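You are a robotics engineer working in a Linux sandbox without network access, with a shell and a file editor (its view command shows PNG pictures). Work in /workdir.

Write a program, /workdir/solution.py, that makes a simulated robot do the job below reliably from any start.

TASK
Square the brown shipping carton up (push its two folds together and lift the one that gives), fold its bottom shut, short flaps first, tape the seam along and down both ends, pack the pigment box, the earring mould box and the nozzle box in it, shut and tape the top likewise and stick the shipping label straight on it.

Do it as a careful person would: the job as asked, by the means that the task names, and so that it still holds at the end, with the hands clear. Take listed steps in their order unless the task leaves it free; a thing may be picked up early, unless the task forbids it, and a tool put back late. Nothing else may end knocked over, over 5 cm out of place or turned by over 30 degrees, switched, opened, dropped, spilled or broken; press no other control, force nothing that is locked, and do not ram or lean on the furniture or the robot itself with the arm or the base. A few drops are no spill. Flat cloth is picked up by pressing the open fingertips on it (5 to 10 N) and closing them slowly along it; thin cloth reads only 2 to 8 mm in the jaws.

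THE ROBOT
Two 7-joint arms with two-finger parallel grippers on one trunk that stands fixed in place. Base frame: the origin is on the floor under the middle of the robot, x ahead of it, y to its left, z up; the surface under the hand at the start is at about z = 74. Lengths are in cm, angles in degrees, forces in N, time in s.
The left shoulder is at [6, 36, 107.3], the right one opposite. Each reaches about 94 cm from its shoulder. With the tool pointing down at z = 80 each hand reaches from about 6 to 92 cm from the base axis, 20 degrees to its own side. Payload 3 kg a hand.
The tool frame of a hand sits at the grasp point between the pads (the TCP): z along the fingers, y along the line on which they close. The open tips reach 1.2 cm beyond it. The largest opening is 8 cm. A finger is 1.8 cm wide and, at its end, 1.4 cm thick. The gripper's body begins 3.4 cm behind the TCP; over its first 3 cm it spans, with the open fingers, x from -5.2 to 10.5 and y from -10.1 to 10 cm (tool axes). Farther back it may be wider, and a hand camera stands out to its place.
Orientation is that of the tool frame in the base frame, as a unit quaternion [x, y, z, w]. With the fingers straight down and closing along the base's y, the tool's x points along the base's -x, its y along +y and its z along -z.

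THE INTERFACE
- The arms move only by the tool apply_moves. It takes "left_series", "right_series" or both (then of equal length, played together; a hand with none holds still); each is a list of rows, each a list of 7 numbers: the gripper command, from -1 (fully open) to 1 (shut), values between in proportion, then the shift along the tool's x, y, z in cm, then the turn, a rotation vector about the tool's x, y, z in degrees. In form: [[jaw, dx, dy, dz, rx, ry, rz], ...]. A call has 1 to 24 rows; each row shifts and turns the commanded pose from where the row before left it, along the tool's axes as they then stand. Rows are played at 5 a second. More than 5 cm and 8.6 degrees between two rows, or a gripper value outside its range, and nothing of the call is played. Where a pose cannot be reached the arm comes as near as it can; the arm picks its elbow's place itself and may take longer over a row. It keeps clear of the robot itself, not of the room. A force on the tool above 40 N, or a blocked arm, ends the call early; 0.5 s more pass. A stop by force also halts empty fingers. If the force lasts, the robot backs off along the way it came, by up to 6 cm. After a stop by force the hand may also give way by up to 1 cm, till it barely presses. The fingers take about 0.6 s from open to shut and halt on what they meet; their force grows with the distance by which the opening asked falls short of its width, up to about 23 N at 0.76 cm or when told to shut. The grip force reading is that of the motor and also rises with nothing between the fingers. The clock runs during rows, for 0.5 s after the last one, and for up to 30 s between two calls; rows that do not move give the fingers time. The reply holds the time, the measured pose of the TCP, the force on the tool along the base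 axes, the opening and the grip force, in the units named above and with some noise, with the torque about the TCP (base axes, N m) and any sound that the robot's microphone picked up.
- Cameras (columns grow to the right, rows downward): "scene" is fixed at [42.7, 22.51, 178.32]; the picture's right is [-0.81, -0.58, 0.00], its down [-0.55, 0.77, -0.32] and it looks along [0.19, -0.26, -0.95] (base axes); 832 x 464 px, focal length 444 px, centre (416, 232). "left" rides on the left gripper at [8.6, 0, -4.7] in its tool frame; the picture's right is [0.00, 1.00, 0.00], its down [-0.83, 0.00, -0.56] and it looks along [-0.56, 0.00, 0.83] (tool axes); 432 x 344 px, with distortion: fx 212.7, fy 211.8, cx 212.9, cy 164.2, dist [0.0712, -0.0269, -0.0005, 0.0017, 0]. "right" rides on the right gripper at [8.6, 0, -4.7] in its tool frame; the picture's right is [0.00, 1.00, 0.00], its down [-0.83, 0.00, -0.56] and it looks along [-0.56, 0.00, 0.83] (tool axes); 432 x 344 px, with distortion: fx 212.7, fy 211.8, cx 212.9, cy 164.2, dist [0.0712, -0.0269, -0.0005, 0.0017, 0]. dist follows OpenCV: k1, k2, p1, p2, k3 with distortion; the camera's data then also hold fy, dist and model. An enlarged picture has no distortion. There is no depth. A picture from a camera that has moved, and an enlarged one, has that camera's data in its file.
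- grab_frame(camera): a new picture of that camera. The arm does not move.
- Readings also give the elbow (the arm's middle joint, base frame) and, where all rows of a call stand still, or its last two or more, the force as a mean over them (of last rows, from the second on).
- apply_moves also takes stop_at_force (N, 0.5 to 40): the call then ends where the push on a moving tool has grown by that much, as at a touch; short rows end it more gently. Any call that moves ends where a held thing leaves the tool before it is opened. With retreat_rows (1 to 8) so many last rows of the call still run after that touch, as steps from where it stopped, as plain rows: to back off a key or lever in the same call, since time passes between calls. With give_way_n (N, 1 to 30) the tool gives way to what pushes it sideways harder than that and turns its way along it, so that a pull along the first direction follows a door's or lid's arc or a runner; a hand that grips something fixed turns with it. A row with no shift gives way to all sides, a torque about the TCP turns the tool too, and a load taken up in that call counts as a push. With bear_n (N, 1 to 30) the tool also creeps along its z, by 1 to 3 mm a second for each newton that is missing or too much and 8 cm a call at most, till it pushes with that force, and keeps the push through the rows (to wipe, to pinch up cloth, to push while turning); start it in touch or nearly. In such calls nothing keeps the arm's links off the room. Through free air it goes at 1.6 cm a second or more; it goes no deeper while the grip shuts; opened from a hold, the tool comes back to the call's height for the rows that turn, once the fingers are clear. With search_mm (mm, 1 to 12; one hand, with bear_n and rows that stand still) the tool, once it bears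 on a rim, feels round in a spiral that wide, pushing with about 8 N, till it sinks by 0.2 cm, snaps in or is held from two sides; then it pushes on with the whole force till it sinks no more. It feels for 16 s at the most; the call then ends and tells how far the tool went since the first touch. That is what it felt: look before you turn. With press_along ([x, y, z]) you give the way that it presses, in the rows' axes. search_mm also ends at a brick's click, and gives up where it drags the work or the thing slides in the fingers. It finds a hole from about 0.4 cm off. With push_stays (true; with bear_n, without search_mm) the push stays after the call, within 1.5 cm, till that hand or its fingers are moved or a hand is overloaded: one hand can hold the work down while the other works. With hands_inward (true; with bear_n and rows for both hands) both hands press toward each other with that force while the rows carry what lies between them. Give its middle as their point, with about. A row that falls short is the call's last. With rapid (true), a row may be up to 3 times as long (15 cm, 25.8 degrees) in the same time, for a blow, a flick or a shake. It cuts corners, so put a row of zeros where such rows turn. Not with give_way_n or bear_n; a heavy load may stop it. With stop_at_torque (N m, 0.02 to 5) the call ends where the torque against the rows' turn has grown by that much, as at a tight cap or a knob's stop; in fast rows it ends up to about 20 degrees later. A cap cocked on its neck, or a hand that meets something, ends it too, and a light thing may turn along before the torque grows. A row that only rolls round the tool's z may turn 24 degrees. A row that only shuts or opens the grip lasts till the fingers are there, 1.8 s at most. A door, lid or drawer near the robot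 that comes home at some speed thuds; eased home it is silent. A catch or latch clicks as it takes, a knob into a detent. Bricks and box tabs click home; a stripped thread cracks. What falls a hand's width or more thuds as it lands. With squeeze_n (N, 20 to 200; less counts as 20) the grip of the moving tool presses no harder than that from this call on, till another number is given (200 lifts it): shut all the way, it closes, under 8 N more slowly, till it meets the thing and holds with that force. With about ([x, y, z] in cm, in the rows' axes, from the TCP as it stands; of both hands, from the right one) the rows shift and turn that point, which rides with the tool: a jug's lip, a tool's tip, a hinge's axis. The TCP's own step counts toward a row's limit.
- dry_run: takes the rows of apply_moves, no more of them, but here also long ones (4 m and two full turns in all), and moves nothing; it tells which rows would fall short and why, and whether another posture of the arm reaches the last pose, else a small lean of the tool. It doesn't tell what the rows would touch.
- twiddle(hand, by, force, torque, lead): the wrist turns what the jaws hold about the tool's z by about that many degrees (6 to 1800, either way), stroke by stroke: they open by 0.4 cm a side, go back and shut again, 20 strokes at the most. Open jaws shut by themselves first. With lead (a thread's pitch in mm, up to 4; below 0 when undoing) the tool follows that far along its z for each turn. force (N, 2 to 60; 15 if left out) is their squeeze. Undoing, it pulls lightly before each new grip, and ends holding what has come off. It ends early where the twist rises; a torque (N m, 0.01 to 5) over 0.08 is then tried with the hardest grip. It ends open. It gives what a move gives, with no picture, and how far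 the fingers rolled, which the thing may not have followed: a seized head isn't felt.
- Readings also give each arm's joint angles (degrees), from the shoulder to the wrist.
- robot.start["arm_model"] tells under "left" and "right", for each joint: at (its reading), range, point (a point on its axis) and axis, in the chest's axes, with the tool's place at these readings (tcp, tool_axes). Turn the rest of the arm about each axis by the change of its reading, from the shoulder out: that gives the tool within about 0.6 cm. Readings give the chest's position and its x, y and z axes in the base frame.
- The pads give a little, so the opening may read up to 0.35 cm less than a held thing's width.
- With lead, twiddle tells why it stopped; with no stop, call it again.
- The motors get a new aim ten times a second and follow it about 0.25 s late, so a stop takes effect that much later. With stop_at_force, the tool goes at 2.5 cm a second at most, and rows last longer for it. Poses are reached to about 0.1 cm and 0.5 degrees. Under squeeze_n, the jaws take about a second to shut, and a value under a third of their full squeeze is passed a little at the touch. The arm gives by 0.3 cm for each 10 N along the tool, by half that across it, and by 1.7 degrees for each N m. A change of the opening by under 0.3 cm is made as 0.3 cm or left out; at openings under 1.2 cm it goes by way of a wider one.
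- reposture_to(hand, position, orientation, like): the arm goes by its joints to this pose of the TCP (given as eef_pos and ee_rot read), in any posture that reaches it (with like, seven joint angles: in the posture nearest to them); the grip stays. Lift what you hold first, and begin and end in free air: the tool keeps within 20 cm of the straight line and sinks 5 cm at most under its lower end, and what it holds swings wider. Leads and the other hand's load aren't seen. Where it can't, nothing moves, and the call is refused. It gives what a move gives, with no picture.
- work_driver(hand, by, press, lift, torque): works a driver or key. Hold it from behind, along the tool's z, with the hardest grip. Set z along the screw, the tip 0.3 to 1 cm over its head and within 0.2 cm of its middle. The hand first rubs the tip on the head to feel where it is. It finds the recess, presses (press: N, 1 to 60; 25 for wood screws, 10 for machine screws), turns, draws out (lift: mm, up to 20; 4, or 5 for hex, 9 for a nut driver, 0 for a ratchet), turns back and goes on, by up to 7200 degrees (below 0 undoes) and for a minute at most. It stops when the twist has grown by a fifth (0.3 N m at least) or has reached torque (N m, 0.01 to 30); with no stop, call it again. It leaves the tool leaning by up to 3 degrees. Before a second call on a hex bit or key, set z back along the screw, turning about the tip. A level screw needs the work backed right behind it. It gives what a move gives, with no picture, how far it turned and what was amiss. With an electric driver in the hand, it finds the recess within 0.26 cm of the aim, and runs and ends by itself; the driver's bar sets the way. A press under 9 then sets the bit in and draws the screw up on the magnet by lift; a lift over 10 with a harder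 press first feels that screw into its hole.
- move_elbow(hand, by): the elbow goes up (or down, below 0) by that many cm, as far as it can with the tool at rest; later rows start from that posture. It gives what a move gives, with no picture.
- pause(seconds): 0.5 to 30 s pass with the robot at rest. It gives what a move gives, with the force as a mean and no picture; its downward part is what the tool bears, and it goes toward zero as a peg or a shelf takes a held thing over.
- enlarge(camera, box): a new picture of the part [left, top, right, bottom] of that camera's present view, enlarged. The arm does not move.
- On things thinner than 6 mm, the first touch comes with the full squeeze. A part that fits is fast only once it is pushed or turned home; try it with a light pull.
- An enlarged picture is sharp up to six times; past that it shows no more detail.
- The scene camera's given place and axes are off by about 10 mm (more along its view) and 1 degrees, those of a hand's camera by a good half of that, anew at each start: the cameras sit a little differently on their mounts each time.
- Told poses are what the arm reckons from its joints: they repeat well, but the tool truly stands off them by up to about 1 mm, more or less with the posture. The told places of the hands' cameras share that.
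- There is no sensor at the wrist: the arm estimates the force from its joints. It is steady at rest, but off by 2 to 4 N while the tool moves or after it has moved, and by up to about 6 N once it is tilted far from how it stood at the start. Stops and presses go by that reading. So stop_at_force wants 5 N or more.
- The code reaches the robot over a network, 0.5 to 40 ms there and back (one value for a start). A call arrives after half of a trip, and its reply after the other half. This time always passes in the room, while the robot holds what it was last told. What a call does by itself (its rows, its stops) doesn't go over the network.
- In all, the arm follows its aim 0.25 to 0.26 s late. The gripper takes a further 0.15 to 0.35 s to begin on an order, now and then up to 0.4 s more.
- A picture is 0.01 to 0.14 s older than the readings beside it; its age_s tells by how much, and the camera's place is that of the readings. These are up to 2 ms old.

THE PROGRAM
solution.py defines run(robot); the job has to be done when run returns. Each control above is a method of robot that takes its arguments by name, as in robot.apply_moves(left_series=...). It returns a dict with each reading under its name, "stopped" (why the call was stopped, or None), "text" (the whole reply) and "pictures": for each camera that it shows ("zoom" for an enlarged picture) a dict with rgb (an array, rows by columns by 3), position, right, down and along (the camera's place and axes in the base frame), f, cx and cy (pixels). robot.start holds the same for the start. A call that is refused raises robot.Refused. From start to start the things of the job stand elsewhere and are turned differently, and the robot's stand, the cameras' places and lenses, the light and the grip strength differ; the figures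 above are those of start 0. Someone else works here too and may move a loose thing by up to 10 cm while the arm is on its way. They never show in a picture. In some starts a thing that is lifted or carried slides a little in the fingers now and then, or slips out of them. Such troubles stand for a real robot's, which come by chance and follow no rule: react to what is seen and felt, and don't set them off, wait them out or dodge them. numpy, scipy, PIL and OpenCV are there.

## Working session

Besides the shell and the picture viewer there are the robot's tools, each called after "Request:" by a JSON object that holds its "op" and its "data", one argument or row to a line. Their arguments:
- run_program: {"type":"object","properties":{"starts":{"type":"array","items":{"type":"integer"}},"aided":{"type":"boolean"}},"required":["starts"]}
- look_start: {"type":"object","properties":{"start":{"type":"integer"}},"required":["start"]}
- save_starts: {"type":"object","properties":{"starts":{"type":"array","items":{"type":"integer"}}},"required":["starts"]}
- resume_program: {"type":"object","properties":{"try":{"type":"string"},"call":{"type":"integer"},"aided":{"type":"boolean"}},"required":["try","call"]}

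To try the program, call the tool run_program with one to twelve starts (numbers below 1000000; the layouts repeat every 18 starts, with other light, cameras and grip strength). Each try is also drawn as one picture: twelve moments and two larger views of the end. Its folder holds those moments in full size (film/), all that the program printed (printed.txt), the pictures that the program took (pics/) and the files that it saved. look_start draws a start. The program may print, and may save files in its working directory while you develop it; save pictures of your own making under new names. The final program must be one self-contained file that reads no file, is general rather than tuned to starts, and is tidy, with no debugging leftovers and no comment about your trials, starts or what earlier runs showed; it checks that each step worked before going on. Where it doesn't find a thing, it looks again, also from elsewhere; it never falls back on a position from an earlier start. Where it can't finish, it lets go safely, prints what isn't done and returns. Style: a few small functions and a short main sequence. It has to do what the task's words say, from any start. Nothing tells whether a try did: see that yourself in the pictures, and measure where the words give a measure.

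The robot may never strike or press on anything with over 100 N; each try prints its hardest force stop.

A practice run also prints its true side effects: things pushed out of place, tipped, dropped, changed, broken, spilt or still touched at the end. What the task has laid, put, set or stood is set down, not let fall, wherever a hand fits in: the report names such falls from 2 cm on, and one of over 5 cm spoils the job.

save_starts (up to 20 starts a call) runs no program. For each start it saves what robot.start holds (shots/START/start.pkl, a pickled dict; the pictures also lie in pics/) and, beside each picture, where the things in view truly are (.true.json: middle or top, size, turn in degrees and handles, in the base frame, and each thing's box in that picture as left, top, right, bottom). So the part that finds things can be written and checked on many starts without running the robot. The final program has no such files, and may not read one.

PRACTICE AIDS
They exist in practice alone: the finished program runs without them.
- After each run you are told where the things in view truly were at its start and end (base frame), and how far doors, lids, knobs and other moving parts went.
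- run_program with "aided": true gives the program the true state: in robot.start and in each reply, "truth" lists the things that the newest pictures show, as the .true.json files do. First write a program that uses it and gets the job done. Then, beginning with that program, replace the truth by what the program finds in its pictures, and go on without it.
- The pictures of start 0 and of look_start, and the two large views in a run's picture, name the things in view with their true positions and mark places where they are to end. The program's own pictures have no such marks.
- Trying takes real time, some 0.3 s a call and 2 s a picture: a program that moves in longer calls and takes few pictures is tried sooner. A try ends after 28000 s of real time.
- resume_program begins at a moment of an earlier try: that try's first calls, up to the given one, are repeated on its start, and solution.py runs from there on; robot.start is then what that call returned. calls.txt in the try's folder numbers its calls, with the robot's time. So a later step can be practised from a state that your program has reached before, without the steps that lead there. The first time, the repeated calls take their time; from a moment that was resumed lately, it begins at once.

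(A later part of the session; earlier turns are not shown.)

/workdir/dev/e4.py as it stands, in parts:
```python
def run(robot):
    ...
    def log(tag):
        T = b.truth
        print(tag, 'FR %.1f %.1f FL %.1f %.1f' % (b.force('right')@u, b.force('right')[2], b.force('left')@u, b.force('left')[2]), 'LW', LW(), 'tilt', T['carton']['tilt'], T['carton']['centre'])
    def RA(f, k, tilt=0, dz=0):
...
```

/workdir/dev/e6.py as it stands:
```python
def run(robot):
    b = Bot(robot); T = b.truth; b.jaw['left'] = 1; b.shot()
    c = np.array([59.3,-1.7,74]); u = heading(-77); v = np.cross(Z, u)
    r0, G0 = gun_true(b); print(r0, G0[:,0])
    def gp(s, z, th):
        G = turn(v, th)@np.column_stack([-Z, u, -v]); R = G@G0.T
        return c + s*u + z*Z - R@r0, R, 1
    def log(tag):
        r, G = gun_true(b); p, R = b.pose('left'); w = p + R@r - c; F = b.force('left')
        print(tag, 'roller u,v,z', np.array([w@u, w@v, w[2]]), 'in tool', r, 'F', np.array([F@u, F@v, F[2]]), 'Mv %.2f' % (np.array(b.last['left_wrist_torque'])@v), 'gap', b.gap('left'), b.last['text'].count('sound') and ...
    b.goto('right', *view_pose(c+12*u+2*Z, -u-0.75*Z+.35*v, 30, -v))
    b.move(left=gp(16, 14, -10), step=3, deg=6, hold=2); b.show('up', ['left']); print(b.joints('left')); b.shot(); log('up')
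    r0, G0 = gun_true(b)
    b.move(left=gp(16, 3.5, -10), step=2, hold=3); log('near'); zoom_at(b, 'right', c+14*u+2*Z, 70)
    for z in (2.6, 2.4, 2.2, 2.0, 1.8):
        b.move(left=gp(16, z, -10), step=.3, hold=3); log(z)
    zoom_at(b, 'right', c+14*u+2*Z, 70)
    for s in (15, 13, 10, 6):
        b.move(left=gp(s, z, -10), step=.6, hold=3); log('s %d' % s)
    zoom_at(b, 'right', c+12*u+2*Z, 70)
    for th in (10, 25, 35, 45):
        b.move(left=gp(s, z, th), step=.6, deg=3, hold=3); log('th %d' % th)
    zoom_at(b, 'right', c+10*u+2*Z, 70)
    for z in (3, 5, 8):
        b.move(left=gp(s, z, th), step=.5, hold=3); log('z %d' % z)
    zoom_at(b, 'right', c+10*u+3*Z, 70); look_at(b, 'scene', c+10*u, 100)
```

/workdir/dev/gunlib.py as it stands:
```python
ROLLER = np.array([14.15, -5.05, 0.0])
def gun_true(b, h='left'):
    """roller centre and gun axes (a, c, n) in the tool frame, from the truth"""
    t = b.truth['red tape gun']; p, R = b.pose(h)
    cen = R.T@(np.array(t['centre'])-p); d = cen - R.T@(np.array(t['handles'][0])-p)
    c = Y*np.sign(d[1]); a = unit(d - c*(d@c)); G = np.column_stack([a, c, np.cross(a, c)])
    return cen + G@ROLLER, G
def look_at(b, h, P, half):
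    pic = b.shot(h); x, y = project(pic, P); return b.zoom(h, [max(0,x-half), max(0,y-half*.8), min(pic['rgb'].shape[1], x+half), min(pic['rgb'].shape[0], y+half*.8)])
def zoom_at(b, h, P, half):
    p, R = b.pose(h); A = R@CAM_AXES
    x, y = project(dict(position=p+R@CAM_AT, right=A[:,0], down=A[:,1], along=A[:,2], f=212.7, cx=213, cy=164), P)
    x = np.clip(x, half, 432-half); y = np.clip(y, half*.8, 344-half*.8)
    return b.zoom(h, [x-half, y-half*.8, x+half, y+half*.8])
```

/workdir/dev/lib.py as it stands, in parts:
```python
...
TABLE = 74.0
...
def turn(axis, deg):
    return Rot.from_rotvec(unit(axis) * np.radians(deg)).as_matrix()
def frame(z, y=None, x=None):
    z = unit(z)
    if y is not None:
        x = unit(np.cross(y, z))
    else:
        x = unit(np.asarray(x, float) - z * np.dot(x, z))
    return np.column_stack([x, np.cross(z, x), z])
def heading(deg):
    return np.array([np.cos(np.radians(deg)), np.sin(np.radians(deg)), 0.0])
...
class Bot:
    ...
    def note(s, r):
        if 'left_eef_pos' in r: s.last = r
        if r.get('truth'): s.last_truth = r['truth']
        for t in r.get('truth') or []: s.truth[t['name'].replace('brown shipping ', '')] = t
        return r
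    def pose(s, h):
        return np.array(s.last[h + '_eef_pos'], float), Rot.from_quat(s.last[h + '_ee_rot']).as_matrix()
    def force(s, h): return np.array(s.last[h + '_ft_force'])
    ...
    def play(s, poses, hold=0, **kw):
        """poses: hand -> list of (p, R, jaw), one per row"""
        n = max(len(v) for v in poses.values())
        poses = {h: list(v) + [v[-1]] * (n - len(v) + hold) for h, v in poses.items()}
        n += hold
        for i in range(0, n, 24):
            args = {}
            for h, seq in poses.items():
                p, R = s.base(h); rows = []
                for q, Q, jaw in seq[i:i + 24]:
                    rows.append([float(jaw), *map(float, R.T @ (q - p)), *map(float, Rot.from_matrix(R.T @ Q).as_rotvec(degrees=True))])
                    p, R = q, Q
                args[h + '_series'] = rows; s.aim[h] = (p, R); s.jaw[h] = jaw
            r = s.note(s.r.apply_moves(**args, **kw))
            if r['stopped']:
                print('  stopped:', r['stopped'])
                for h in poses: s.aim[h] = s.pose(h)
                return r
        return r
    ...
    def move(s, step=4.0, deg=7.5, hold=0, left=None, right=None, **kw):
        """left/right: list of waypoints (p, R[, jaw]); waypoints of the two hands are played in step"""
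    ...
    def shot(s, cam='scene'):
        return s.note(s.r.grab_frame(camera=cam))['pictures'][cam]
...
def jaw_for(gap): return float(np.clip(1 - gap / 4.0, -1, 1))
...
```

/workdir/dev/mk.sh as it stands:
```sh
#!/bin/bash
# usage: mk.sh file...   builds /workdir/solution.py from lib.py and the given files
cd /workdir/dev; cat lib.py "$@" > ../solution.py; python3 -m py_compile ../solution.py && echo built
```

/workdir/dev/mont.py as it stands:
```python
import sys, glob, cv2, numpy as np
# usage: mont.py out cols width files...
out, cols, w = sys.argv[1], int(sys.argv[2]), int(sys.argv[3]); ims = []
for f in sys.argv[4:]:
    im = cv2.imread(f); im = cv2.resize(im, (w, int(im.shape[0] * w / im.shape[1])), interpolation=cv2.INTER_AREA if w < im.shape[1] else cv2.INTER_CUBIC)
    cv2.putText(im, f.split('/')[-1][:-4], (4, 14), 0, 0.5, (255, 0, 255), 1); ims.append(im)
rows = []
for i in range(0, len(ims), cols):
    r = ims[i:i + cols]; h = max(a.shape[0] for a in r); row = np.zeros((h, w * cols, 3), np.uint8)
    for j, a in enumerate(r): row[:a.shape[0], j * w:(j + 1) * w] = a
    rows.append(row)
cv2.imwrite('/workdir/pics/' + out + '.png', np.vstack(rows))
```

Request:
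{"op": "resume_program", "data": {
  "try": "012_start0",
  "call": 11,
  "aided": true
}}

```text
start 0: the program ran to its end; ended at 57 s after 29 calls; force stops 0; side effects: po gun is still touched; picture: runs/013_start0/film.png
truly, at the start (base frame, cm): brown shipping carton middle [59.3, -1.7, 74.2], turned -77.0 degrees; pigment box middle [82.2, -18.5, 75.7], turned 136.0 degrees; brown shipping carton inside top [55.0, -2.7, 81.3], turned -77.0 degrees; earring mould box middle [79.6, -34.5, 75.5], turned -104.0 degrees; nozzle box middle [77.2, 0.9, 75.4], turned -175.0 degrees; shipping label middle [67.2, 40.7, 81.5], turned -118.0 degrees; brown shipping carton back bottom flap middle [54.0, -17.3, 75.1], turned to 0.0 degrees (shut 90.0, open 0.0); brown shipping carton back wall middle [62.4, -15.4, 75.1], turned to 178.0 degrees (shut 90.0, open 0.0); brown shipping carton back top flap middle [70.8, -13.5, 75.1], turned to 0.0 degrees (shut 90.0, open 0.0); red tape gun middle [63.8, 21.2, 76.9], turned 4.0 degrees; brown shipping carton front bottom flap middle [50.9, -3.6, 74.2], turned to 0.0 degrees (shut 90.0, open 0.0); brown shipping carton left bottom flap middle [50.6, -0.6, 74.8], turned to 0.0 degrees (shut 90.0, open 0.0); brown shipping carton left wall middle [58.7, 1.2, 74.8], turned to 2.0 degrees (shut 90.0, open 0.0); brown shipping carton left top flap middle [66.7, 3.0, 74.8], turned to 0.0 degrees (shut 90.0, open 0.0); brown shipping carton front top flap middle [67.8, 0.2, 74.2], turned to 0.0 degrees (shut 90.0, open 0.0); label feeder middle [70.3, 39.0, 77.7], turned -118.0 degrees
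truly, at the end (base frame, cm): brown shipping carton middle [59.3, -1.7, 74.2], turned -77.0 degrees; pigment box middle [82.2, -18.5, 75.7], turned 136.0 degrees; brown shipping carton inside top [55.0, -2.7, 81.3], turned -77.0 degrees; earring mould box middle [79.6, -34.5, 75.5], turned -104.0 degrees; nozzle box middle [77.2, 0.9, 75.4], turned -175.0 degrees; shipping label middle [67.2, 40.7, 81.5], turned -118.0 degrees; red tape gun middle [61.9, -12.3, 104.5], turned 104.0 degrees; brown shipping carton right bottom flap middle [55.0, -20.1, 74.4], turned to -0.0 degrees (shut 90.0, open 0.0); brown shipping carton right wall middle [63.1, -18.3, 74.4], turned to 2.0 degrees (shut 90.0, open 0.0); brown shipping carton back bottom flap middle [54.0, -17.3, 75.1], turned to 0.0 degrees (shut 90.0, open 0.0); brown shipping carton back wall middle [62.4, -15.4, 75.1], turned to 178.0 degrees (shut 90.0, open 0.0); brown shipping carton right top flap middle [71.1, -16.5, 74.4], turned to -0.0 degrees (shut 90.0, open 0.0); brown shipping carton back top flap middle [70.8, -13.5, 75.1], turned to 0.0 degrees (shut 90.0, open 0.0); brown shipping carton front bottom flap middle [50.9, -3.6, 74.2], turned to 0.0 degrees (shut 90.0, open 0.0); brown shipping carton left bottom flap middle [50.6, -0.6, 74.8], turned to 0.0 degrees (shut 90.0, open 0.0); brown shipping carton left wall middle [58.7, 1.2, 74.8], turned to 2.0 degrees (shut 90.0, open 0.0)
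truly, parts that move: brown shipping carton back bottom flap turns from 90 (shut) to 0 (open) degrees: 0 at the start, 0 to 0 on the way, 0 at the end; brown shipping carton back wall turns from 90 (shut) to 0 (open) degrees: 178 at the start, 178 to 178 on the way, 178 at the end; brown shipping carton back top flap turns from 90 (shut) to 0 (open) degrees: 0 at the start, 0 to 0 on the way, 0 at the end; brown shipping carton front bottom flap turns from 90 (shut) to 0 (open) degrees: 0 at the start, 0 to 0 on the way, 0 at the end; brown shipping carton left bottom flap turns from 90 (shut) to 0 (open) degrees: 0 at the start, 0 to 0 on the way, 0 at the end; brown shipping carton left wall turns from 90 (shut) to 0 (open) degrees: 2 at the start, 2 to 2 on the way, 2 at the end; brown shipping carton left top flap turns from 90 (shut) to 0 (open) degrees: 0 at the start, 0 to 0 on the way, 0 at the end; brown shipping carton front top flap turns from 90 (shut) to 0 (open) degrees: 0 at the start, 0 to 0 on the way, 0 at the end
[-17.37  -3.33   5.99] [-0.95  0.    0.32]
up t 29.4 | l p [ 62.92 -17.41 106.77] err [ 0.08 -0.02  0.1 ] 0.2deg F [ 0.7  1.3 -5.4] gap 2.2
[ 42.5  33.5  13.2  87.8 -92.7  61.6 -54.2]
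up roller u,v,z [16.12  0.04 14.18] in tool [-17.31  -3.27   5.92] F [-1.11  0.97 -5.4 ] Mv 0.03 gap 2.2 
near roller u,v,z [16.12  0.04 12.58] in tool [-17.34  -3.29   5.94] F [-0.13  0.75 -5.5 ] Mv 0.04 gap 2.2 
2.6 roller u,v,z [16.12  0.04 12.58] in tool [-17.34  -3.29   5.94] F [-0.21  0.87 -5.4 ] Mv 0.03 gap 2.2 
2.4 roller u,v,z [16.12  0.04 12.58] in tool [-17.34  -3.29   5.94] F [-0.13  0.75 -5.4 ] Mv 0.04 gap 2.2 
2.2 roller u,v,z [16.12  0.04 12.58] in tool [-17.34  -3.29   5.94] F [-0.11  0.85 -5.5 ] Mv 0.04 gap 2.2 
2.0 roller u,v,z [16.12  0.04 12.58] in tool [-17.34  -3.29   5.94] F [-0.13  0.75 -5.4 ] Mv 0.05 gap 2.2 
1.8 roller u,v,z [16.12  0.04 12.58] in tool [-17.34  -3.29   5.94] F [-0.11  0.85 -5.5 ] Mv 0.04 gap 2.2 
s 15 roller u,v,z [15.1   0.1  12.58] in tool [-17.3   -3.32   5.98] F [-1.22  0.49 -6.5 ] Mv 0.03 gap 2.2 
s 13 roller u,v,z [13.13  0.16 12.58] in tool [-17.27  -3.29   6.1 ] F [ 2.23  1.64 -6.8 ] Mv 0.23 gap 2.2 
s 10 roller u,v,z [10.17  0.23 12.58] in tool [-17.26  -3.26   6.15] F [-0.51  1.35 -6.6 ] Mv -0.05 gap 2.2 
s 6 roller u,v,z [ 6.27  0.2  12.58] in tool [-17.24  -3.24   6.1 ] F [ 1.72  1.66 -5.  ] Mv 0.28 gap 2.2 
th 10 roller u,v,z [ 6.24  0.28 12.49] in tool [-17.29  -3.27   6.08] F [-0.15  0.24 -6.7 ] Mv -0.11 gap 2.2 
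th 25 roller u,v,z [ 6.24  0.07 12.45] in tool [-17.28  -3.29   5.93] F [-1.36  1.24 -4.  ] Mv -0.12 gap 2.2 
th 35 roller u,v,z [ 6.25  0.06 12.44] in tool [-17.3   -3.29   5.93] F [-1.14  1.29 -3.8 ] Mv -0.11 gap 2.2 
th 45 roller u,v,z [ 6.25  0.06 12.44] in tool [-17.3   -3.29   5.93] F [-1.31  1.43 -4.  ] Mv -0.13 gap 2.2 
z 3 roller u,v,z [ 5.4   0.08 13.62] in tool [-17.23  -3.3    6.05] F [-0.34  0.28 -5.  ] Mv -0.09 gap 2.2 
z 5 roller u,v,z [ 4.41  0.2  15.21] in tool [-17.26  -3.29   6.08] F [-0.02 -0.1  -4.7 ] Mv -0.02 gap 2.2 
z 8 roller u,v,z [ 2.86  0.11 17.81] in tool [-17.25  -3.24   6.02] F [-0.9   1.44 -5.2 ] Mv -0.11 gap 2.2
```

```bash
cd /workdir/dev; python3 mont.py m 3 560 $(ls ../runs/013_start0/pics/*zoom.png)
```

```text
(no output)
```

View /workdir/pics/m.png

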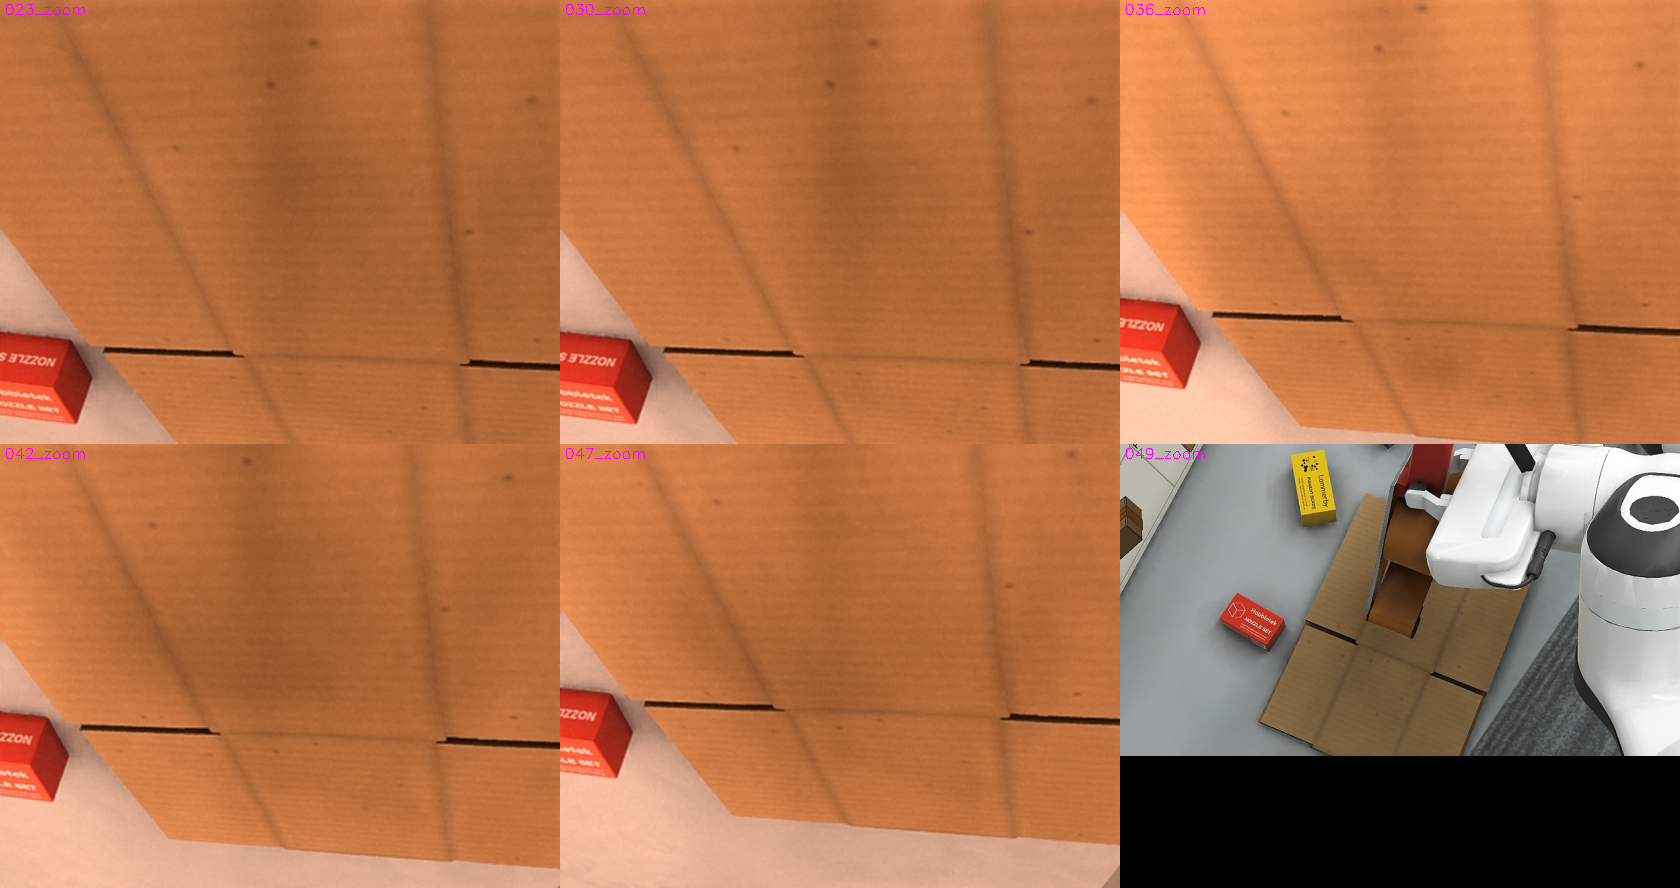

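```bash
cd /workdir/dev; python3 - <<'EOF'
s=open('lib.py').read()
s=s.replace("""        if 'left_eef_pos' in r: s.last = r
""","""        if 'left_eef_pos' in r:
            s.last = r
            extra = [l for l in r['text'].split('\\n') if not l.startswith(('time_s', 'left_', 'right_', 'chest', 'left joints allow', 'right joints allow'))]
            if extra: print('  >>', ' / '.join(extra)[:300])
""")
s=s.replace("""                print('  stopped:', r['stopped'])
""","")
open('lib.py','w').write(s)
EOF
sed -i 's/-u-0.75\*Z+.35\*v, 30, -v/-u-0.55*Z+.1*v, 44, -v/; s/, 70)/, 45)/g' e6.py; ./mk.sh gunlib.py e6.py
```

```text
built
```

Request:
{"op": "resume_program", "data": {
  "try": "012_start0",
  "call": 11,
  "aided": true
}}

```text
start 0: the program ran to its end; ended at 64 s after 29 calls; force stops 0; side effects: po gun is still touched; picture: runs/014_start0/film.png
truly, at the start (base frame, cm): brown shipping carton middle [59.3, -1.7, 74.2], turned -77.0 degrees; pigment box middle [82.2, -18.5, 75.7], turned 136.0 degrees; brown shipping carton inside top [55.0, -2.7, 81.3], turned -77.0 degrees; earring mould box middle [79.6, -34.5, 75.5], turned -104.0 degrees; nozzle box middle [77.2, 0.9, 75.4], turned -175.0 degrees; shipping label middle [67.2, 40.7, 81.5], turned -118.0 degrees; brown shipping carton back bottom flap middle [54.0, -17.3, 75.1], turned to 0.0 degrees (shut 90.0, open 0.0); brown shipping carton back wall middle [62.4, -15.4, 75.1], turned to 178.0 degrees (shut 90.0, open 0.0); brown shipping carton back top flap middle [70.8, -13.5, 75.1], turned to 0.0 degrees (shut 90.0, open 0.0); red tape gun middle [63.8, 21.2, 76.9], turned 4.0 degrees; brown shipping carton front bottom flap middle [50.9, -3.6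, 74.2], turned to 0.0 degrees (shut 90.0, open 0.0); brown shipping carton left bottom flap middle [50.6, -0.6, 74.8], turned to 0.0 degrees (shut 90.0, open 0.0); brown shipping carton left wall middle [58.7, 1.2, 74.8], turned to 2.0 degrees (shut 90.0, open 0.0); brown shipping carton left top flap middle [66.7, 3.0, 74.8], turned to 0.0 degrees (shut 90.0, open 0.0); brown shipping carton front top flap middle [67.8, 0.2, 74.2], turned to 0.0 degrees (shut 90.0, open 0.0); label feeder middle [70.3, 39.0, 77.7], turned -118.0 degrees
truly, at the end (base frame, cm): brown shipping carton middle [59.3, -1.7, 74.2], turned -77.0 degrees; pigment box middle [82.2, -18.5, 75.7], turned 136.0 degrees; brown shipping carton inside top [55.0, -2.7, 81.3], turned -77.0 degrees; earring mould box middle [79.6, -34.5, 75.5], turned -104.0 degrees; nozzle box middle [77.2, 0.9, 75.4], turned -175.0 degrees; shipping label middle [67.2, 40.7, 81.5], turned -118.0 degrees; red tape gun middle [63.8, -21.0, 88.6], turned 103.0 degrees; brown shipping carton right wall middle [63.1, -18.3, 74.4], turned to 2.0 degrees (shut 90.0, open 0.0); brown shipping carton back wall middle [62.4, -15.4, 75.1], turned to 178.0 degrees (shut 90.0, open 0.0); brown shipping carton right top flap middle [71.1, -16.5, 74.4], turned to 0.0 degrees (shut 90.0, open 0.0); brown shipping carton right bottom flap middle [55.0, -20.1, 74.4], turned to 0.0 degrees (shut 90.0, open 0.0); brown shipping carton back top flap middle [70.8, -13.5, 75.1], turned to 0.0 degrees (shut 90.0, open 0.0); brown shipping carton back bottom flap middle [54.0, -17.3, 75.1], turned to 0.0 degrees (shut 90.0, open 0.0); brown shipping carton front top flap middle [67.8, 0.2, 74.2], turned to 0.0 degrees (shut 90.0, open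 0.0); brown shipping carton front bottom flap middle [50.9, -3.6, 74.2], turned to 0.0 degrees (shut 90.0, open 0.0); brown shipping carton left wall middle [58.7, 1.2, 74.8], turned to 2.0 degrees (shut 90.0, open 0.0)
truly, parts that move: brown shipping carton back bottom flap turns from 90 (shut) to 0 (open) degrees: 0 at the start, 0 to 0 on the way, 0 at the end; brown shipping carton back wall turns from 90 (shut) to 0 (open) degrees: 178 at the start, 178 to 178 on the way, 178 at the end; brown shipping carton back top flap turns from 90 (shut) to 0 (open) degrees: 0 at the start, 0 to 0 on the way, 0 at the end; brown shipping carton front bottom flap turns from 90 (shut) to 0 (open) degrees: 0 at the start, 0 to 0 on the way, 0 at the end; brown shipping carton left bottom flap turns from 90 (shut) to 0 (open) degrees: 0 at the start, 0 to 0 on the way, 0 at the end; brown shipping carton left wall turns from 90 (shut) to 0 (open) degrees: 2 at the start, 2 to 2 on the way, 2 at the end; brown shipping carton left top flap turns from 90 (shut) to 0 (open) degrees: 0 at the start, 0 to 0 on the way, 0 at the end; brown shipping carton front top flap turns from 90 (shut) to 0 (open) degrees: 0 at the start, 0 to 0 on the way, 0 at the end
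[-17.37  -3.33   5.99] [-0.95  0.    0.32]
up t 29.9 | l p [ 62.9  -17.42 106.76] err [ 0.06 -0.03  0.09] 0.1deg F [ 1.2  0.4 -6. ] gap 2.2
[ 42.5  33.6  13.2  87.7 -92.5  61.8 -54.3]
up roller u,v,z [16.11  0.02 14.18] in tool [-17.3   -3.27   5.92] F [-0.12  1.26 -6.  ] Mv -0.10 gap 2.2 
near roller u,v,z [16.09 -0.04  3.58] in tool [-17.31  -3.34   5.94] F [ 1.36  0.1  -4.8 ] Mv 0.01 gap 2.2 
2.6 roller u,v,z [16.11  0.2   2.68] in tool [-17.28  -3.32   6.16] F [-1.11 -0.36 -4.3 ] Mv -0.06 gap 2.2 
2.4 roller u,v,z [16.18 -0.1   2.48] in tool [-17.33  -3.26   5.91] F [-0.67 -0.67 -4.1 ] Mv -0.02 gap 2.2 
2.2 roller u,v,z [16.18 -0.1   2.28] in tool [-17.37  -3.25   5.9 ] F [-0.86  0.71 -4.3 ] Mv 0.05 gap 2.2 
2.0 roller u,v,z [16.23  0.13  2.18] in tool [-17.31  -3.23   6.1 ] F [-0.84  0.81 -1.  ] Mv 0.02 gap 2.2 
1.8 roller u,v,z [16.19 -0.1   2.18] in tool [-17.38  -3.26   5.89] F [-0.1   2.69  4.4 ] Mv 0.11 gap 2.2 
s 15 roller u,v,z [15.4   0.03  2.26] in tool [-17.3   -3.22   6.05] F [3.97 0.31 3.8 ] Mv -0.03 gap 2.2 
s 13 roller u,v,z [13.45 -0.01  2.36] in tool [-17.26  -3.31   6.02] F [ 2.14 -0.08  5.  ] Mv -0.30 gap 2.2 
s 10 roller u,v,z [10.67 -0.    2.45] in tool [-17.26  -3.24   6.03] F [1.99 1.08 6.9 ] Mv -0.36 gap 2.2 
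s 6 roller u,v,z [6.5  0.08 2.46] in tool [-17.26  -3.28   6.11] F [2.76 0.39 6.2 ] Mv -0.20 gap 2.2 
th 10 roller u,v,z [ 5.85 -0.09  2.24] in tool [-17.36  -3.4    5.81] F [-0.26  1.09  3.3 ] Mv 0.48 gap 2.23 
th 25 roller u,v,z [ 5.73 -0.19  2.12] in tool [-17.38  -3.54   5.81] F [-2.44 -0.36 -1.2 ] Mv 0.49 gap 2.25 
th 35 roller u,v,z [5.85 0.15 2.2 ] in tool [-17.26  -3.43   6.09] F [-1.24 -0.02 -1.4 ] Mv 0.38 gap 2.25 
th 45 roller u,v,z [ 6.09 -0.12  3.13] in tool [-17.39  -3.41   5.82] F [-0.77 -0.23 15.2 ] Mv 0.51 gap 2.25 
z 3 roller u,v,z [ 6.29 -0.04  3.01] in tool [-17.27  -3.33   5.88] F [-0.31 -0.03 -1.7 ] Mv -0.18 gap 2.2 
z 5 roller u,v,z [6.24 0.09 5.16] in tool [-17.26  -3.32   5.96] F [-0.12  1.26 -6.  ] Mv -0.19 gap 2.2 
z 8 roller u,v,z [6.24 0.05 8.16] in tool [-17.26  -3.31   5.92] F [-0.46  1.13 -5.3 ] Mv -0.38 gap 2.2
```

```bash
cd /workdir/dev; python3 mont.py m 3 560 $(ls ../runs/014_start0/pics/*zoom.png)
```

```text
(no output)
```

View /workdir/pics/m.png

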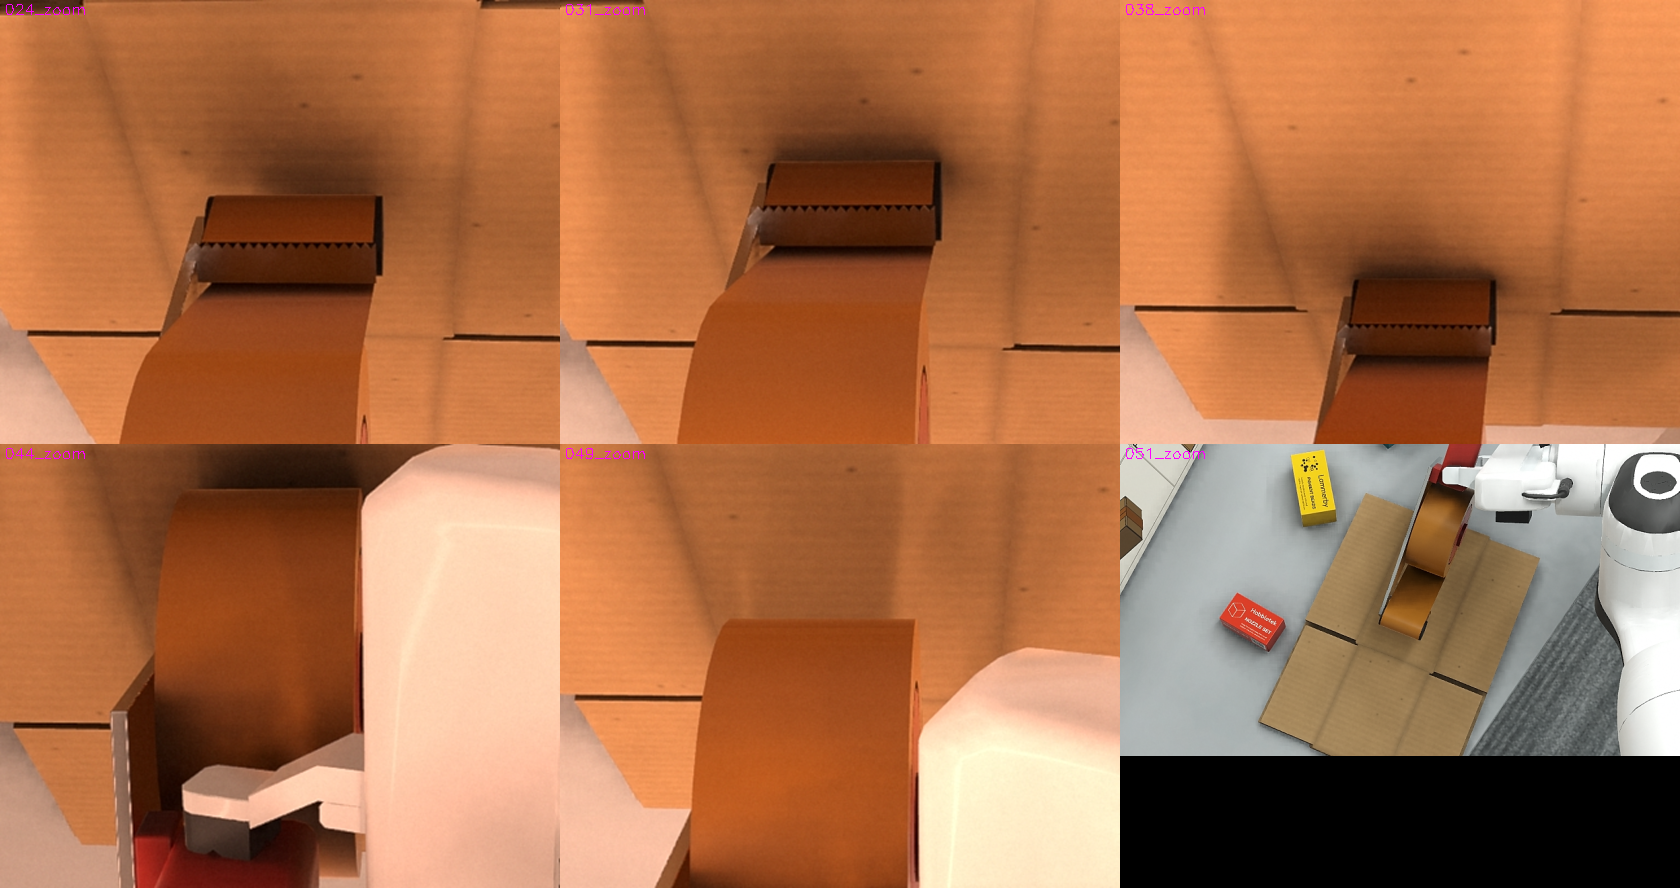

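```bash
cd /workdir
cd dev; cat > steps.py <<'EOF'
HANDS = ('left', 'right')
LONG, SHORT, HIGH, FLAP, CARD = 20.0, 14.0, 10.1, 7.0, 0.36
def edge_pose(point, R, side=-1):
    """tool pose whose fingertip edge (on the side of the tool's x given) lies at point"""
    return point - R @ [0.9 * side, 0, 1.2], R
def sync(b):
    for h in HANDS: b.aim[h] = b.pose(h)
def square_up(b, c, u, shift=8.0, over=145):
    v = np.cross(Z, u); j = jaw_for(5.5)
    def left(du, z=.35, tilt=8): return *edge_pose(c + (du - 10) * u + z * Z, turn(v, -tilt) @ frame(-Z, x=-u)), j
    def right(f, press, s=0, tilt=15, dz=0):
        f = np.radians(f)
        return *edge_pose(c + (10 + 14 * np.cos(f) - press + s) * u + (CARD + 14 * np.sin(f) + dz) * Z, turn(v, tilt) @ frame(-Z, x=u)), j
    def log(tag):
        T = b.truth
        print(tag, 'FR %.1f %.1f FL %.1f %.1f' % (b.force('right')@u, b.force('right')[2], b.force('left')@u, b.force('left')[2]), 'LW', T['carton left wall']['now'], 'tilt', T['carton']['tilt'], 'u %.1f' % ((T['carton']['centre'] - c) @ u))
    b.move(left=[left(-1.2, 12), left(-1.2, 2)], right=[right(2, -1.2, dz=12), right(2, -1.2, dz=1.5)])
    b.move(left=[left(-1), left(.65)], right=[right(2, -1), right(2, .65)], step=.6, hold=1); log('push'); b.shot()
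    b.move(left=[left(.65), left(.6)], right=[right(8, .65), right(15, .6)], step=.4, hold=2); log('15')
    L, R = [], []
    for f in range(20, 81, 5):
        s = shift * np.clip((f - 30) / 40, 0, 1); k = np.interp(f, [15, 35], [.55, .3])
        back = max(0, 3.6 - 6.4 / np.tan(np.radians(f)))
        L.append(left(s + k - back)); R.append(right(f, k * np.interp(f, [50, 80], [1, 0]), s, np.interp(f, [45, 80], [15, 5]), np.interp(f, [50, 80], [0, -.2])))
    for i in (6, 9, 11, 13):
        b.move(left=L[:i][-(3 if i == 9 else 6 if i == 6 else 2):], right=R[:i][-(3 if i == 9 else 6 if i == 6 else 2):], step=1.2, hold=1); log(15 + 5 * i)
    b.move(left=[left(shift - 6, 3), left(shift - 12, 16)], right=[right(f, 0, shift, 5, -.2) for f in (85, 90)], step=2, hold=1); log(90)
    for f0 in (100, 120, over):
        b.move(right=[right(f, 0, shift, 0, np.interp(f, [90, 110, 130], [-.2, 0, .3])) for f in np.linspace(f0 - 15, f0, 4)[1 if f0 == 100 else 0:] if f > 90], step=1.2, hold=2); log(f0)
    b.move(right=[right(f, 0, shift, 0, np.interp(f, [100, 115, 130], [1.5, .6, .3])) for f in np.linspace(over, 100, 9)], step=1.5, hold=1); log('back')
    b.move(right=right(90, 0, shift, 0, 6), step=1.5, hold=2); log('off')
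EOF
cat > e7.py <<'EOF'
def run(robot):
    b = Bot(robot); T = b.truth
    if 'carton' not in T:
        b.move(right=(b.aim['right'][0] + [0,-12,5], None)); b.shot()
    c = np.array(T['carton']['centre']); c[2] = TABLE; u = heading(T['carton']['yaw'])
    square_up(b, c, u); b.shot()
EOF
./mk.sh steps.py e7.py
```

```text
built
```

Request:
{"op": "run_program", "data": {
  "starts": [0,4],
  "aided": true
}}

```text
start 0: the program ran to its end; ended at 28 s after 15 calls; force stops 1, the hardest at 40 N; side effects: none; picture: runs/015_start0/film.png
truly, at the start (base frame, cm): brown shipping carton middle [59.3, -1.7, 74.2], turned -77.0 degrees; pigment box middle [82.2, -18.5, 75.7], turned 136.0 degrees; brown shipping carton inside top [55.0, -2.7, 81.3], turned -77.0 degrees; earring mould box middle [79.6, -34.5, 75.5], turned -104.0 degrees; nozzle box middle [77.2, 0.9, 75.4], turned -175.0 degrees; shipping label middle [67.2, 40.7, 81.5], turned -118.0 degrees; brown shipping carton back bottom flap middle [54.0, -17.3, 75.1], turned to 0.0 degrees (shut 90.0, open 0.0); brown shipping carton back wall middle [62.4, -15.4, 75.1], turned to 178.0 degrees (shut 90.0, open 0.0); brown shipping carton back top flap middle [70.8, -13.5, 75.1], turned to 0.0 degrees (shut 90.0, open 0.0); red tape gun middle [63.8, 21.2, 76.9], turned 4.0 degrees; brown shipping carton front bottom flap middle [50.9, -3.6, 74.2], turned to 0.0 degrees (shut 90.0, open 0.0); brown shipping carton left bottom flap middle [50.6, -0.6, 74.8], turned to 0.0 degrees (shut 90.0, open 0.0); brown shipping carton left wall middle [58.7, 1.2, 74.8], turned to 2.0 degrees (shut 90.0, open 0.0); brown shipping carton left top flap middle [66.7, 3.0, 74.8], turned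 to 0.0 degrees (shut 90.0, open 0.0); brown shipping carton front top flap middle [67.8, 0.2, 74.2], turned to 0.0 degrees (shut 90.0, open 0.0); label feeder middle [70.3, 39.0, 77.7], turned -118.0 degrees
truly, at the end (base frame, cm): brown shipping carton middle [59.8, -3.8, 74.2], turned -77.0 degrees; pigment box middle [82.2, -18.5, 75.7], turned 136.0 degrees; brown shipping carton inside top [55.5, -4.8, 81.3], turned -77.0 degrees; earring mould box middle [79.6, -34.5, 75.5], turned -104.0 degrees; nozzle box middle [77.2, 0.9, 75.4], turned -175.0 degrees; shipping label middle [67.2, 40.7, 81.5], turned -118.0 degrees; brown shipping carton back wall middle [62.7, -15.9, 80.9], turned to 152.9 degrees (shut 90.0, open 0.0); brown shipping carton back bottom flap middle [54.3, -17.9, 80.9], turned to 0.0 degrees (shut 90.0, open 0.0); brown shipping carton back top flap middle [71.1, -13.9, 80.9], turned to 0.0 degrees (shut 90.0, open 0.0); brown shipping carton right wall middle [63.6, -19.7, 77.4], turned to 27.1 degrees (shut 90.0, open 0.0); brown shipping carton left wall middle [59.0, 0.0, 77.7], turned to 27.1 degrees (shut 90.0, open 0.0); red tape gun middle [63.8, 21.2, 76.9], turned 4.0 degrees; brown shipping carton right bottom flap middle [55.6, -21.6, 77.4], turned to -0.0 degrees (shut 90.0, open 0.0); brown shipping carton right top flap middle [71.6, -17.8, 77.4], turned to -0.0 degrees (shut 90.0, open 0.0); brown shipping carton left top flap middle [67.0, 1.9, 77.7], turned to 0.0 degrees (shut 90.0, open 0.0); brown shipping carton left bottom flap middle [50.9, -1.9, 77.7], turned to -0.0 degrees (shut 90.0, open 0.0)
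truly, parts that move: brown shipping carton back bottom flap turns from 90 (shut) to 0 (open) degrees: 0 at the start, 0 to 0 on the way, 0 at the end; brown shipping carton back wall turns from 90 (shut) to 0 (open) degrees: 178 at the start, 103 to 178 on the way, 152.9 at the end; brown shipping carton back top flap turns from 90 (shut) to 0 (open) degrees: 0 at the start, 0 to 0 on the way, 0 at the end; brown shipping carton front bottom flap turns from 90 (shut) to 0 (open) degrees: 0 at the start, 0 to 0.1 on the way, 0.1 at the end; brown shipping carton left bottom flap turns from 90 (shut) to 0 (open) degrees: 0 at the start, 0 to 0 on the way, -0 at the end; brown shipping carton left wall turns from 90 (shut) to 0 (open) degrees: 2 at the start, 2 to 77.1 on the way, 27.1 at the end; brown shipping carton left top flap turns from 90 (shut) to 0 (open) degrees: 0 at the start, 0 to 0 on the way, 0 at the end; brown shipping carton front top flap turns from 90 (shut) to 0 (open) degrees: 0 at the start, 0 to 0.1 on the way, 0.1 at the end
push FR 12.3 -1.1 FL -12.2 2.2 LW 2.1 tilt 0 u 0.1
15 FR 11.9 0.2 FL -13.2 1.9 LW 15.2 tilt 0 u 0.0
45 FR 5.1 2.8 FL -7.3 -0.1 LW 45.6 tilt 0 u 3.1
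  >> stops so far: 1, the hardest at 40 N / stopped in row 4 (left hand): the force on the tool passed its limit at 40 N (the readings are from after the stop); the commanded pose is now the measured one
60 FR 1.4 0.5 FL -3.8 -2.1 LW 55.1 tilt 0 u 5.1
  >> stops so far: 1, the hardest at 40 N
70 FR 7.6 0.5 FL -12.3 4.3 LW 66.6 tilt 0 u 7.6
  >> stops so far: 1, the hardest at 40 N
80 FR 7.9 1.2 FL -10.9 9.7 LW 77.1 tilt 0 u 7.7
  >> stops so far: 1, the hardest at 40 N
90 FR -1.1 -1.0 FL 0.4 -1.7 LW 27.1 tilt 0 u 2.2
  >> stops so far: 1, the hardest at 40 N
100 FR -0.9 0.3 FL -0.5 -1.4 LW 27.1 tilt 0 u 2.2
  >> stops so far: 1, the hardest at 40 N
120 FR 0.8 0.8 FL -0.5 -1.6 LW 27.1 tilt 0 u 2.2
  >> stops so far: 1, the hardest at 40 N
145 FR -0.8 0.0 FL 0.0 -1.5 LW 27.1 tilt 0 u 2.2
  >> stops so far: 1, the hardest at 40 N
back FR -0.5 -2.2 FL 0.3 -1.4 LW 27.1 tilt 0 u 2.2
  >> stops so far: 1, the hardest at 40 N
off FR -2.0 -2.1 FL 0.2 -2.0 LW 27.1 tilt 0 u 2.2

start 4: the program ran to its end; ended at 28 s after 15 calls; force stops 1, the hardest at 40 N; side effects: none; picture: runs/015_start4/film.png
truly, at the start (base frame, cm): brown shipping carton middle [58.5, -15.3, 74.2], turned -77.0 degrees; pigment box middle [83.0, -12.2, 75.7], turned 79.0 degrees; brown shipping carton inside top [54.2, -16.3, 81.3], turned -77.0 degrees; earring mould box middle [85.4, -32.0, 75.5], turned -9.0 degrees; nozzle box middle [79.3, -2.0, 75.4], turned -169.0 degrees; shipping label middle [66.6, 38.1, 81.5], turned -64.0 degrees; brown shipping carton back bottom flap middle [53.1, -30.8, 75.1], turned to 0.0 degrees (shut 90.0, open 0.0); brown shipping carton back wall middle [61.6, -29.0, 75.1], turned to 178.0 degrees (shut 90.0, open 0.0); brown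 shipping carton back top flap middle [70.0, -27.1, 75.1], turned to 0.0 degrees (shut 90.0, open 0.0); brown shipping carton front bottom flap middle [50.1, -17.2, 74.2], turned to 0.0 degrees (shut 90.0, open 0.0); brown shipping carton left bottom flap middle [49.8, -14.2, 74.8], turned to 0.0 degrees (shut 90.0, open 0.0); brown shipping carton left wall middle [57.9, -12.4, 74.8], turned to 2.0 degrees (shut 90.0, open 0.0); red tape gun middle [68.0, 17.7, 76.9], turned -4.0 degrees; brown shipping carton front top flap middle [67.0, -13.4, 74.2], turned to 0.0 degrees (shut 90.0, open 0.0); brown shipping carton left top flap middle [65.9, -10.6, 74.8], turned to 0.0 degrees (shut 90.0, open 0.0); label feeder middle [69.8, 39.6, 77.7], turned -64.0 degrees
truly, at the end (base frame, cm): brown shipping carton middle [58.9, -17.3, 74.2], turned -77.0 degrees; pigment box middle [83.0, -12.2, 75.7], turned 79.0 degrees; brown shipping carton inside top [54.5, -18.3, 81.3], turned -77.0 degrees; earring mould box middle [85.4, -32.0, 75.5], turned -9.0 degrees; nozzle box middle [79.3, -2.0, 75.4], turned -169.0 degrees; shipping label middle [66.6, 38.1, 81.5], turned -64.0 degrees; brown shipping carton back wall middle [61.7, -29.4, 81.0], turned to 152.4 degrees (shut 90.0, open 0.0); brown shipping carton back top flap middle [70.1, -27.5, 81.0], turned to 0.0 degrees (shut 90.0, open 0.0); brown shipping carton back bottom flap middle [53.2, -31.3, 81.0], turned to 0.0 degrees (shut 90.0, open 0.0); brown shipping carton right wall middle [62.5, -33.2, 77.4], turned to 27.6 degrees (shut 90.0, open 0.0); brown shipping carton left wall middle [58.0, -13.5, 77.8], turned to 27.6 degrees (shut 90.0, open 0.0); brown shipping carton right top flap middle [70.6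, -31.4, 77.4], turned to -0.0 degrees (shut 90.0, open 0.0); brown shipping carton right bottom flap middle [54.5, -35.0, 77.4], turned to -0.0 degrees (shut 90.0, open 0.0); brown shipping carton left top flap middle [66.1, -11.7, 77.8], turned to 0.0 degrees (shut 90.0, open 0.0); brown shipping carton left bottom flap middle [50.0, -15.4, 77.8], turned to 0.0 degrees (shut 90.0, open 0.0); brown shipping carton front top flap middle [67.3, -15.4, 74.2], turned to 0.1 degrees (shut 90.0, open 0.0)
truly, parts that move: brown shipping carton back bottom flap turns from 90 (shut) to 0 (open) degrees: 0 at the start, 0 to 0 on the way, 0 at the end; brown shipping carton back wall turns from 90 (shut) to 0 (open) degrees: 178 at the start, 102.3 to 178 on the way, 152.4 at the end; brown shipping carton back top flap turns from 90 (shut) to 0 (open) degrees: 0 at the start, 0 to 0 on the way, 0 at the end; brown shipping carton front bottom flap turns from 90 (shut) to 0 (open) degrees: 0 at the start, 0 to 0.2 on the way, 0.2 at the end; brown shipping carton left bottom flap turns from 90 (shut) to 0 (open) degrees: 0 at the start, 0 to 0 on the way, 0 at the end; brown shipping carton left wall turns from 90 (shut) to 0 (open) degrees: 2 at the start, 2 to 77.7 on the way, 27.6 at the end; brown shipping carton front top flap turns from 90 (shut) to 0 (open) degrees: 0 at the start, 0 to 0.1 on the way, 0.1 at the end; brown shipping carton left top flap turns from 90 (shut) to 0 (open) degrees: 0 at the start, 0 to 0 on the way, 0 at the end
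push FR 14.6 -2.9 FL -12.0 3.4 LW 2.4 tilt 0 u 0.0
15 FR 12.8 -1.4 FL -12.3 3.5 LW 15.5 tilt 0 u 0.0
  >> stops so far: 1, the hardest at 40 N / stopped in row 6 (left hand): the force on the tool passed its limit at 40 N (the readings are from after the stop); the commanded pose is now the measured one
45 FR 3.5 1.2 FL -3.6 2.6 LW 31.1 tilt 2 u 0.7
  >> stops so far: 1, the hardest at 40 N
60 FR 8.3 2.7 FL -11.7 3.9 LW 60.9 tilt 0 u 6.4
  >> stops so far: 1, the hardest at 40 N
70 FR 9.8 -1.2 FL -13.0 6.3 LW 67.6 tilt 0 u 7.7
  >> stops so far: 1, the hardest at 40 N
80 FR 10.7 -0.3 FL -10.6 11.9 LW 77.7 tilt 0 u 7.7
  >> stops so far: 1, the hardest at 40 N
90 FR 0.6 -0.6 FL 0.8 2.7 LW 27.6 tilt 0 u 2.0
  >> stops so far: 1, the hardest at 40 N
100 FR 0.6 -0.1 FL -0.1 0.6 LW 27.6 tilt 0 u 2.0
  >> stops so far: 1, the hardest at 40 N
120 FR 2.6 -2.0 FL -0.4 0.6 LW 27.6 tilt 0 u 2.0
  >> stops so far: 1, the hardest at 40 N
145 FR 0.4 -0.5 FL -1.0 0.3 LW 27.6 tilt 0 u 2.0
  >> stops so far: 1, the hardest at 40 N
back FR -0.1 -1.8 FL -1.1 0.2 LW 27.6 tilt 0 u 2.0
  >> stops so far: 1, the hardest at 40 N
off FR -0.2 -1.7 FL 0.3 0.6 LW 27.6 tilt 0 u 2.0
```

```bash
cd /workdir/dev; sed -i "s/'left joints allow', 'right joints allow'))/'left joints allow', 'right joints allow', 'stops so far'))/" lib.py
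python3 - <<'EOF'
s=open('steps.py').read()
i=s.index("    b.move(left=[left(-1.2, 12)")
s=s[:i]+'''    b.move(left=[left(-1.2, 12), left(-1.2, 2)], right=[right(2, -1.2, dz=12), right(2, -1.2, dz=1.5)])
    b.move(left=[left(-1, .6), left(-.3, .6), left(-.2), left(.65)], right=[right(2, -1), right(2, -.3), right(2, -.2), right(2, .65)], step=.6, hold=1); log('push'); b.shot()
    b.move(left=[left(.65), left(.6)], right=[right(8, .65), right(15, .6)], step=.4, hold=2); log('15')
    def both(f):
        s = shift * np.clip((f - 25) / 30, 0, 1); k = np.interp(f, [15, 30, 50, 70], [.55, .3, .25, 0]); r = np.radians(f)
        back = max(0, 4.0 - 6.2 / np.tan(r) + .36 / np.sin(r))
        return left(s + k - back, np.interp(f, [15, 25], [.38, .5]), np.interp(f, [15, 25], [6, 3])), right(f, k, s, np.interp(f, [45, 80], [15, 3]), np.interp(f, [55, 75], [0, -.35]))
    for fs in ([20, 25, 30], [35, 40, 45, 50, 55], [60, 65, 70], [75, 80, 85]):
        L, R = zip(*map(both, fs)); b.move(left=list(L), right=list(R), step=1.2, hold=1); log(fs[-1])
    b.move(left=[left(shift - 7, 2), left(shift - 12, 16)], step=3, hold=1); log('left off')
    for fs in ([90, 95, 100], [105, 110, 115, 120], np.linspace(125, over, 5)):
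        b.move(right=[right(f, 0, shift, 0, np.interp(f, [90, 110, 130], [-.35, -.1, .3])) for f in fs], step=1.2, hold=2); log(fs[-1])
    b.move(right=[right(f, 0, shift, 0, np.interp(f, [100, 115, 130], [1.5, .6, .3])) for f in np.linspace(over, 100, 9)], step=1.5, hold=1); log('back')
    b.move(right=right(90, 0, shift, 0, 6), step=1.5, hold=2); log('off')
'''
s=s.replace("def left(du, z=.35, tilt=8)","def left(du, z=.38, tilt=6)")
open('steps.py','w').write(s)
EOF
./mk.sh steps.py e7.py
```

```text
built
```

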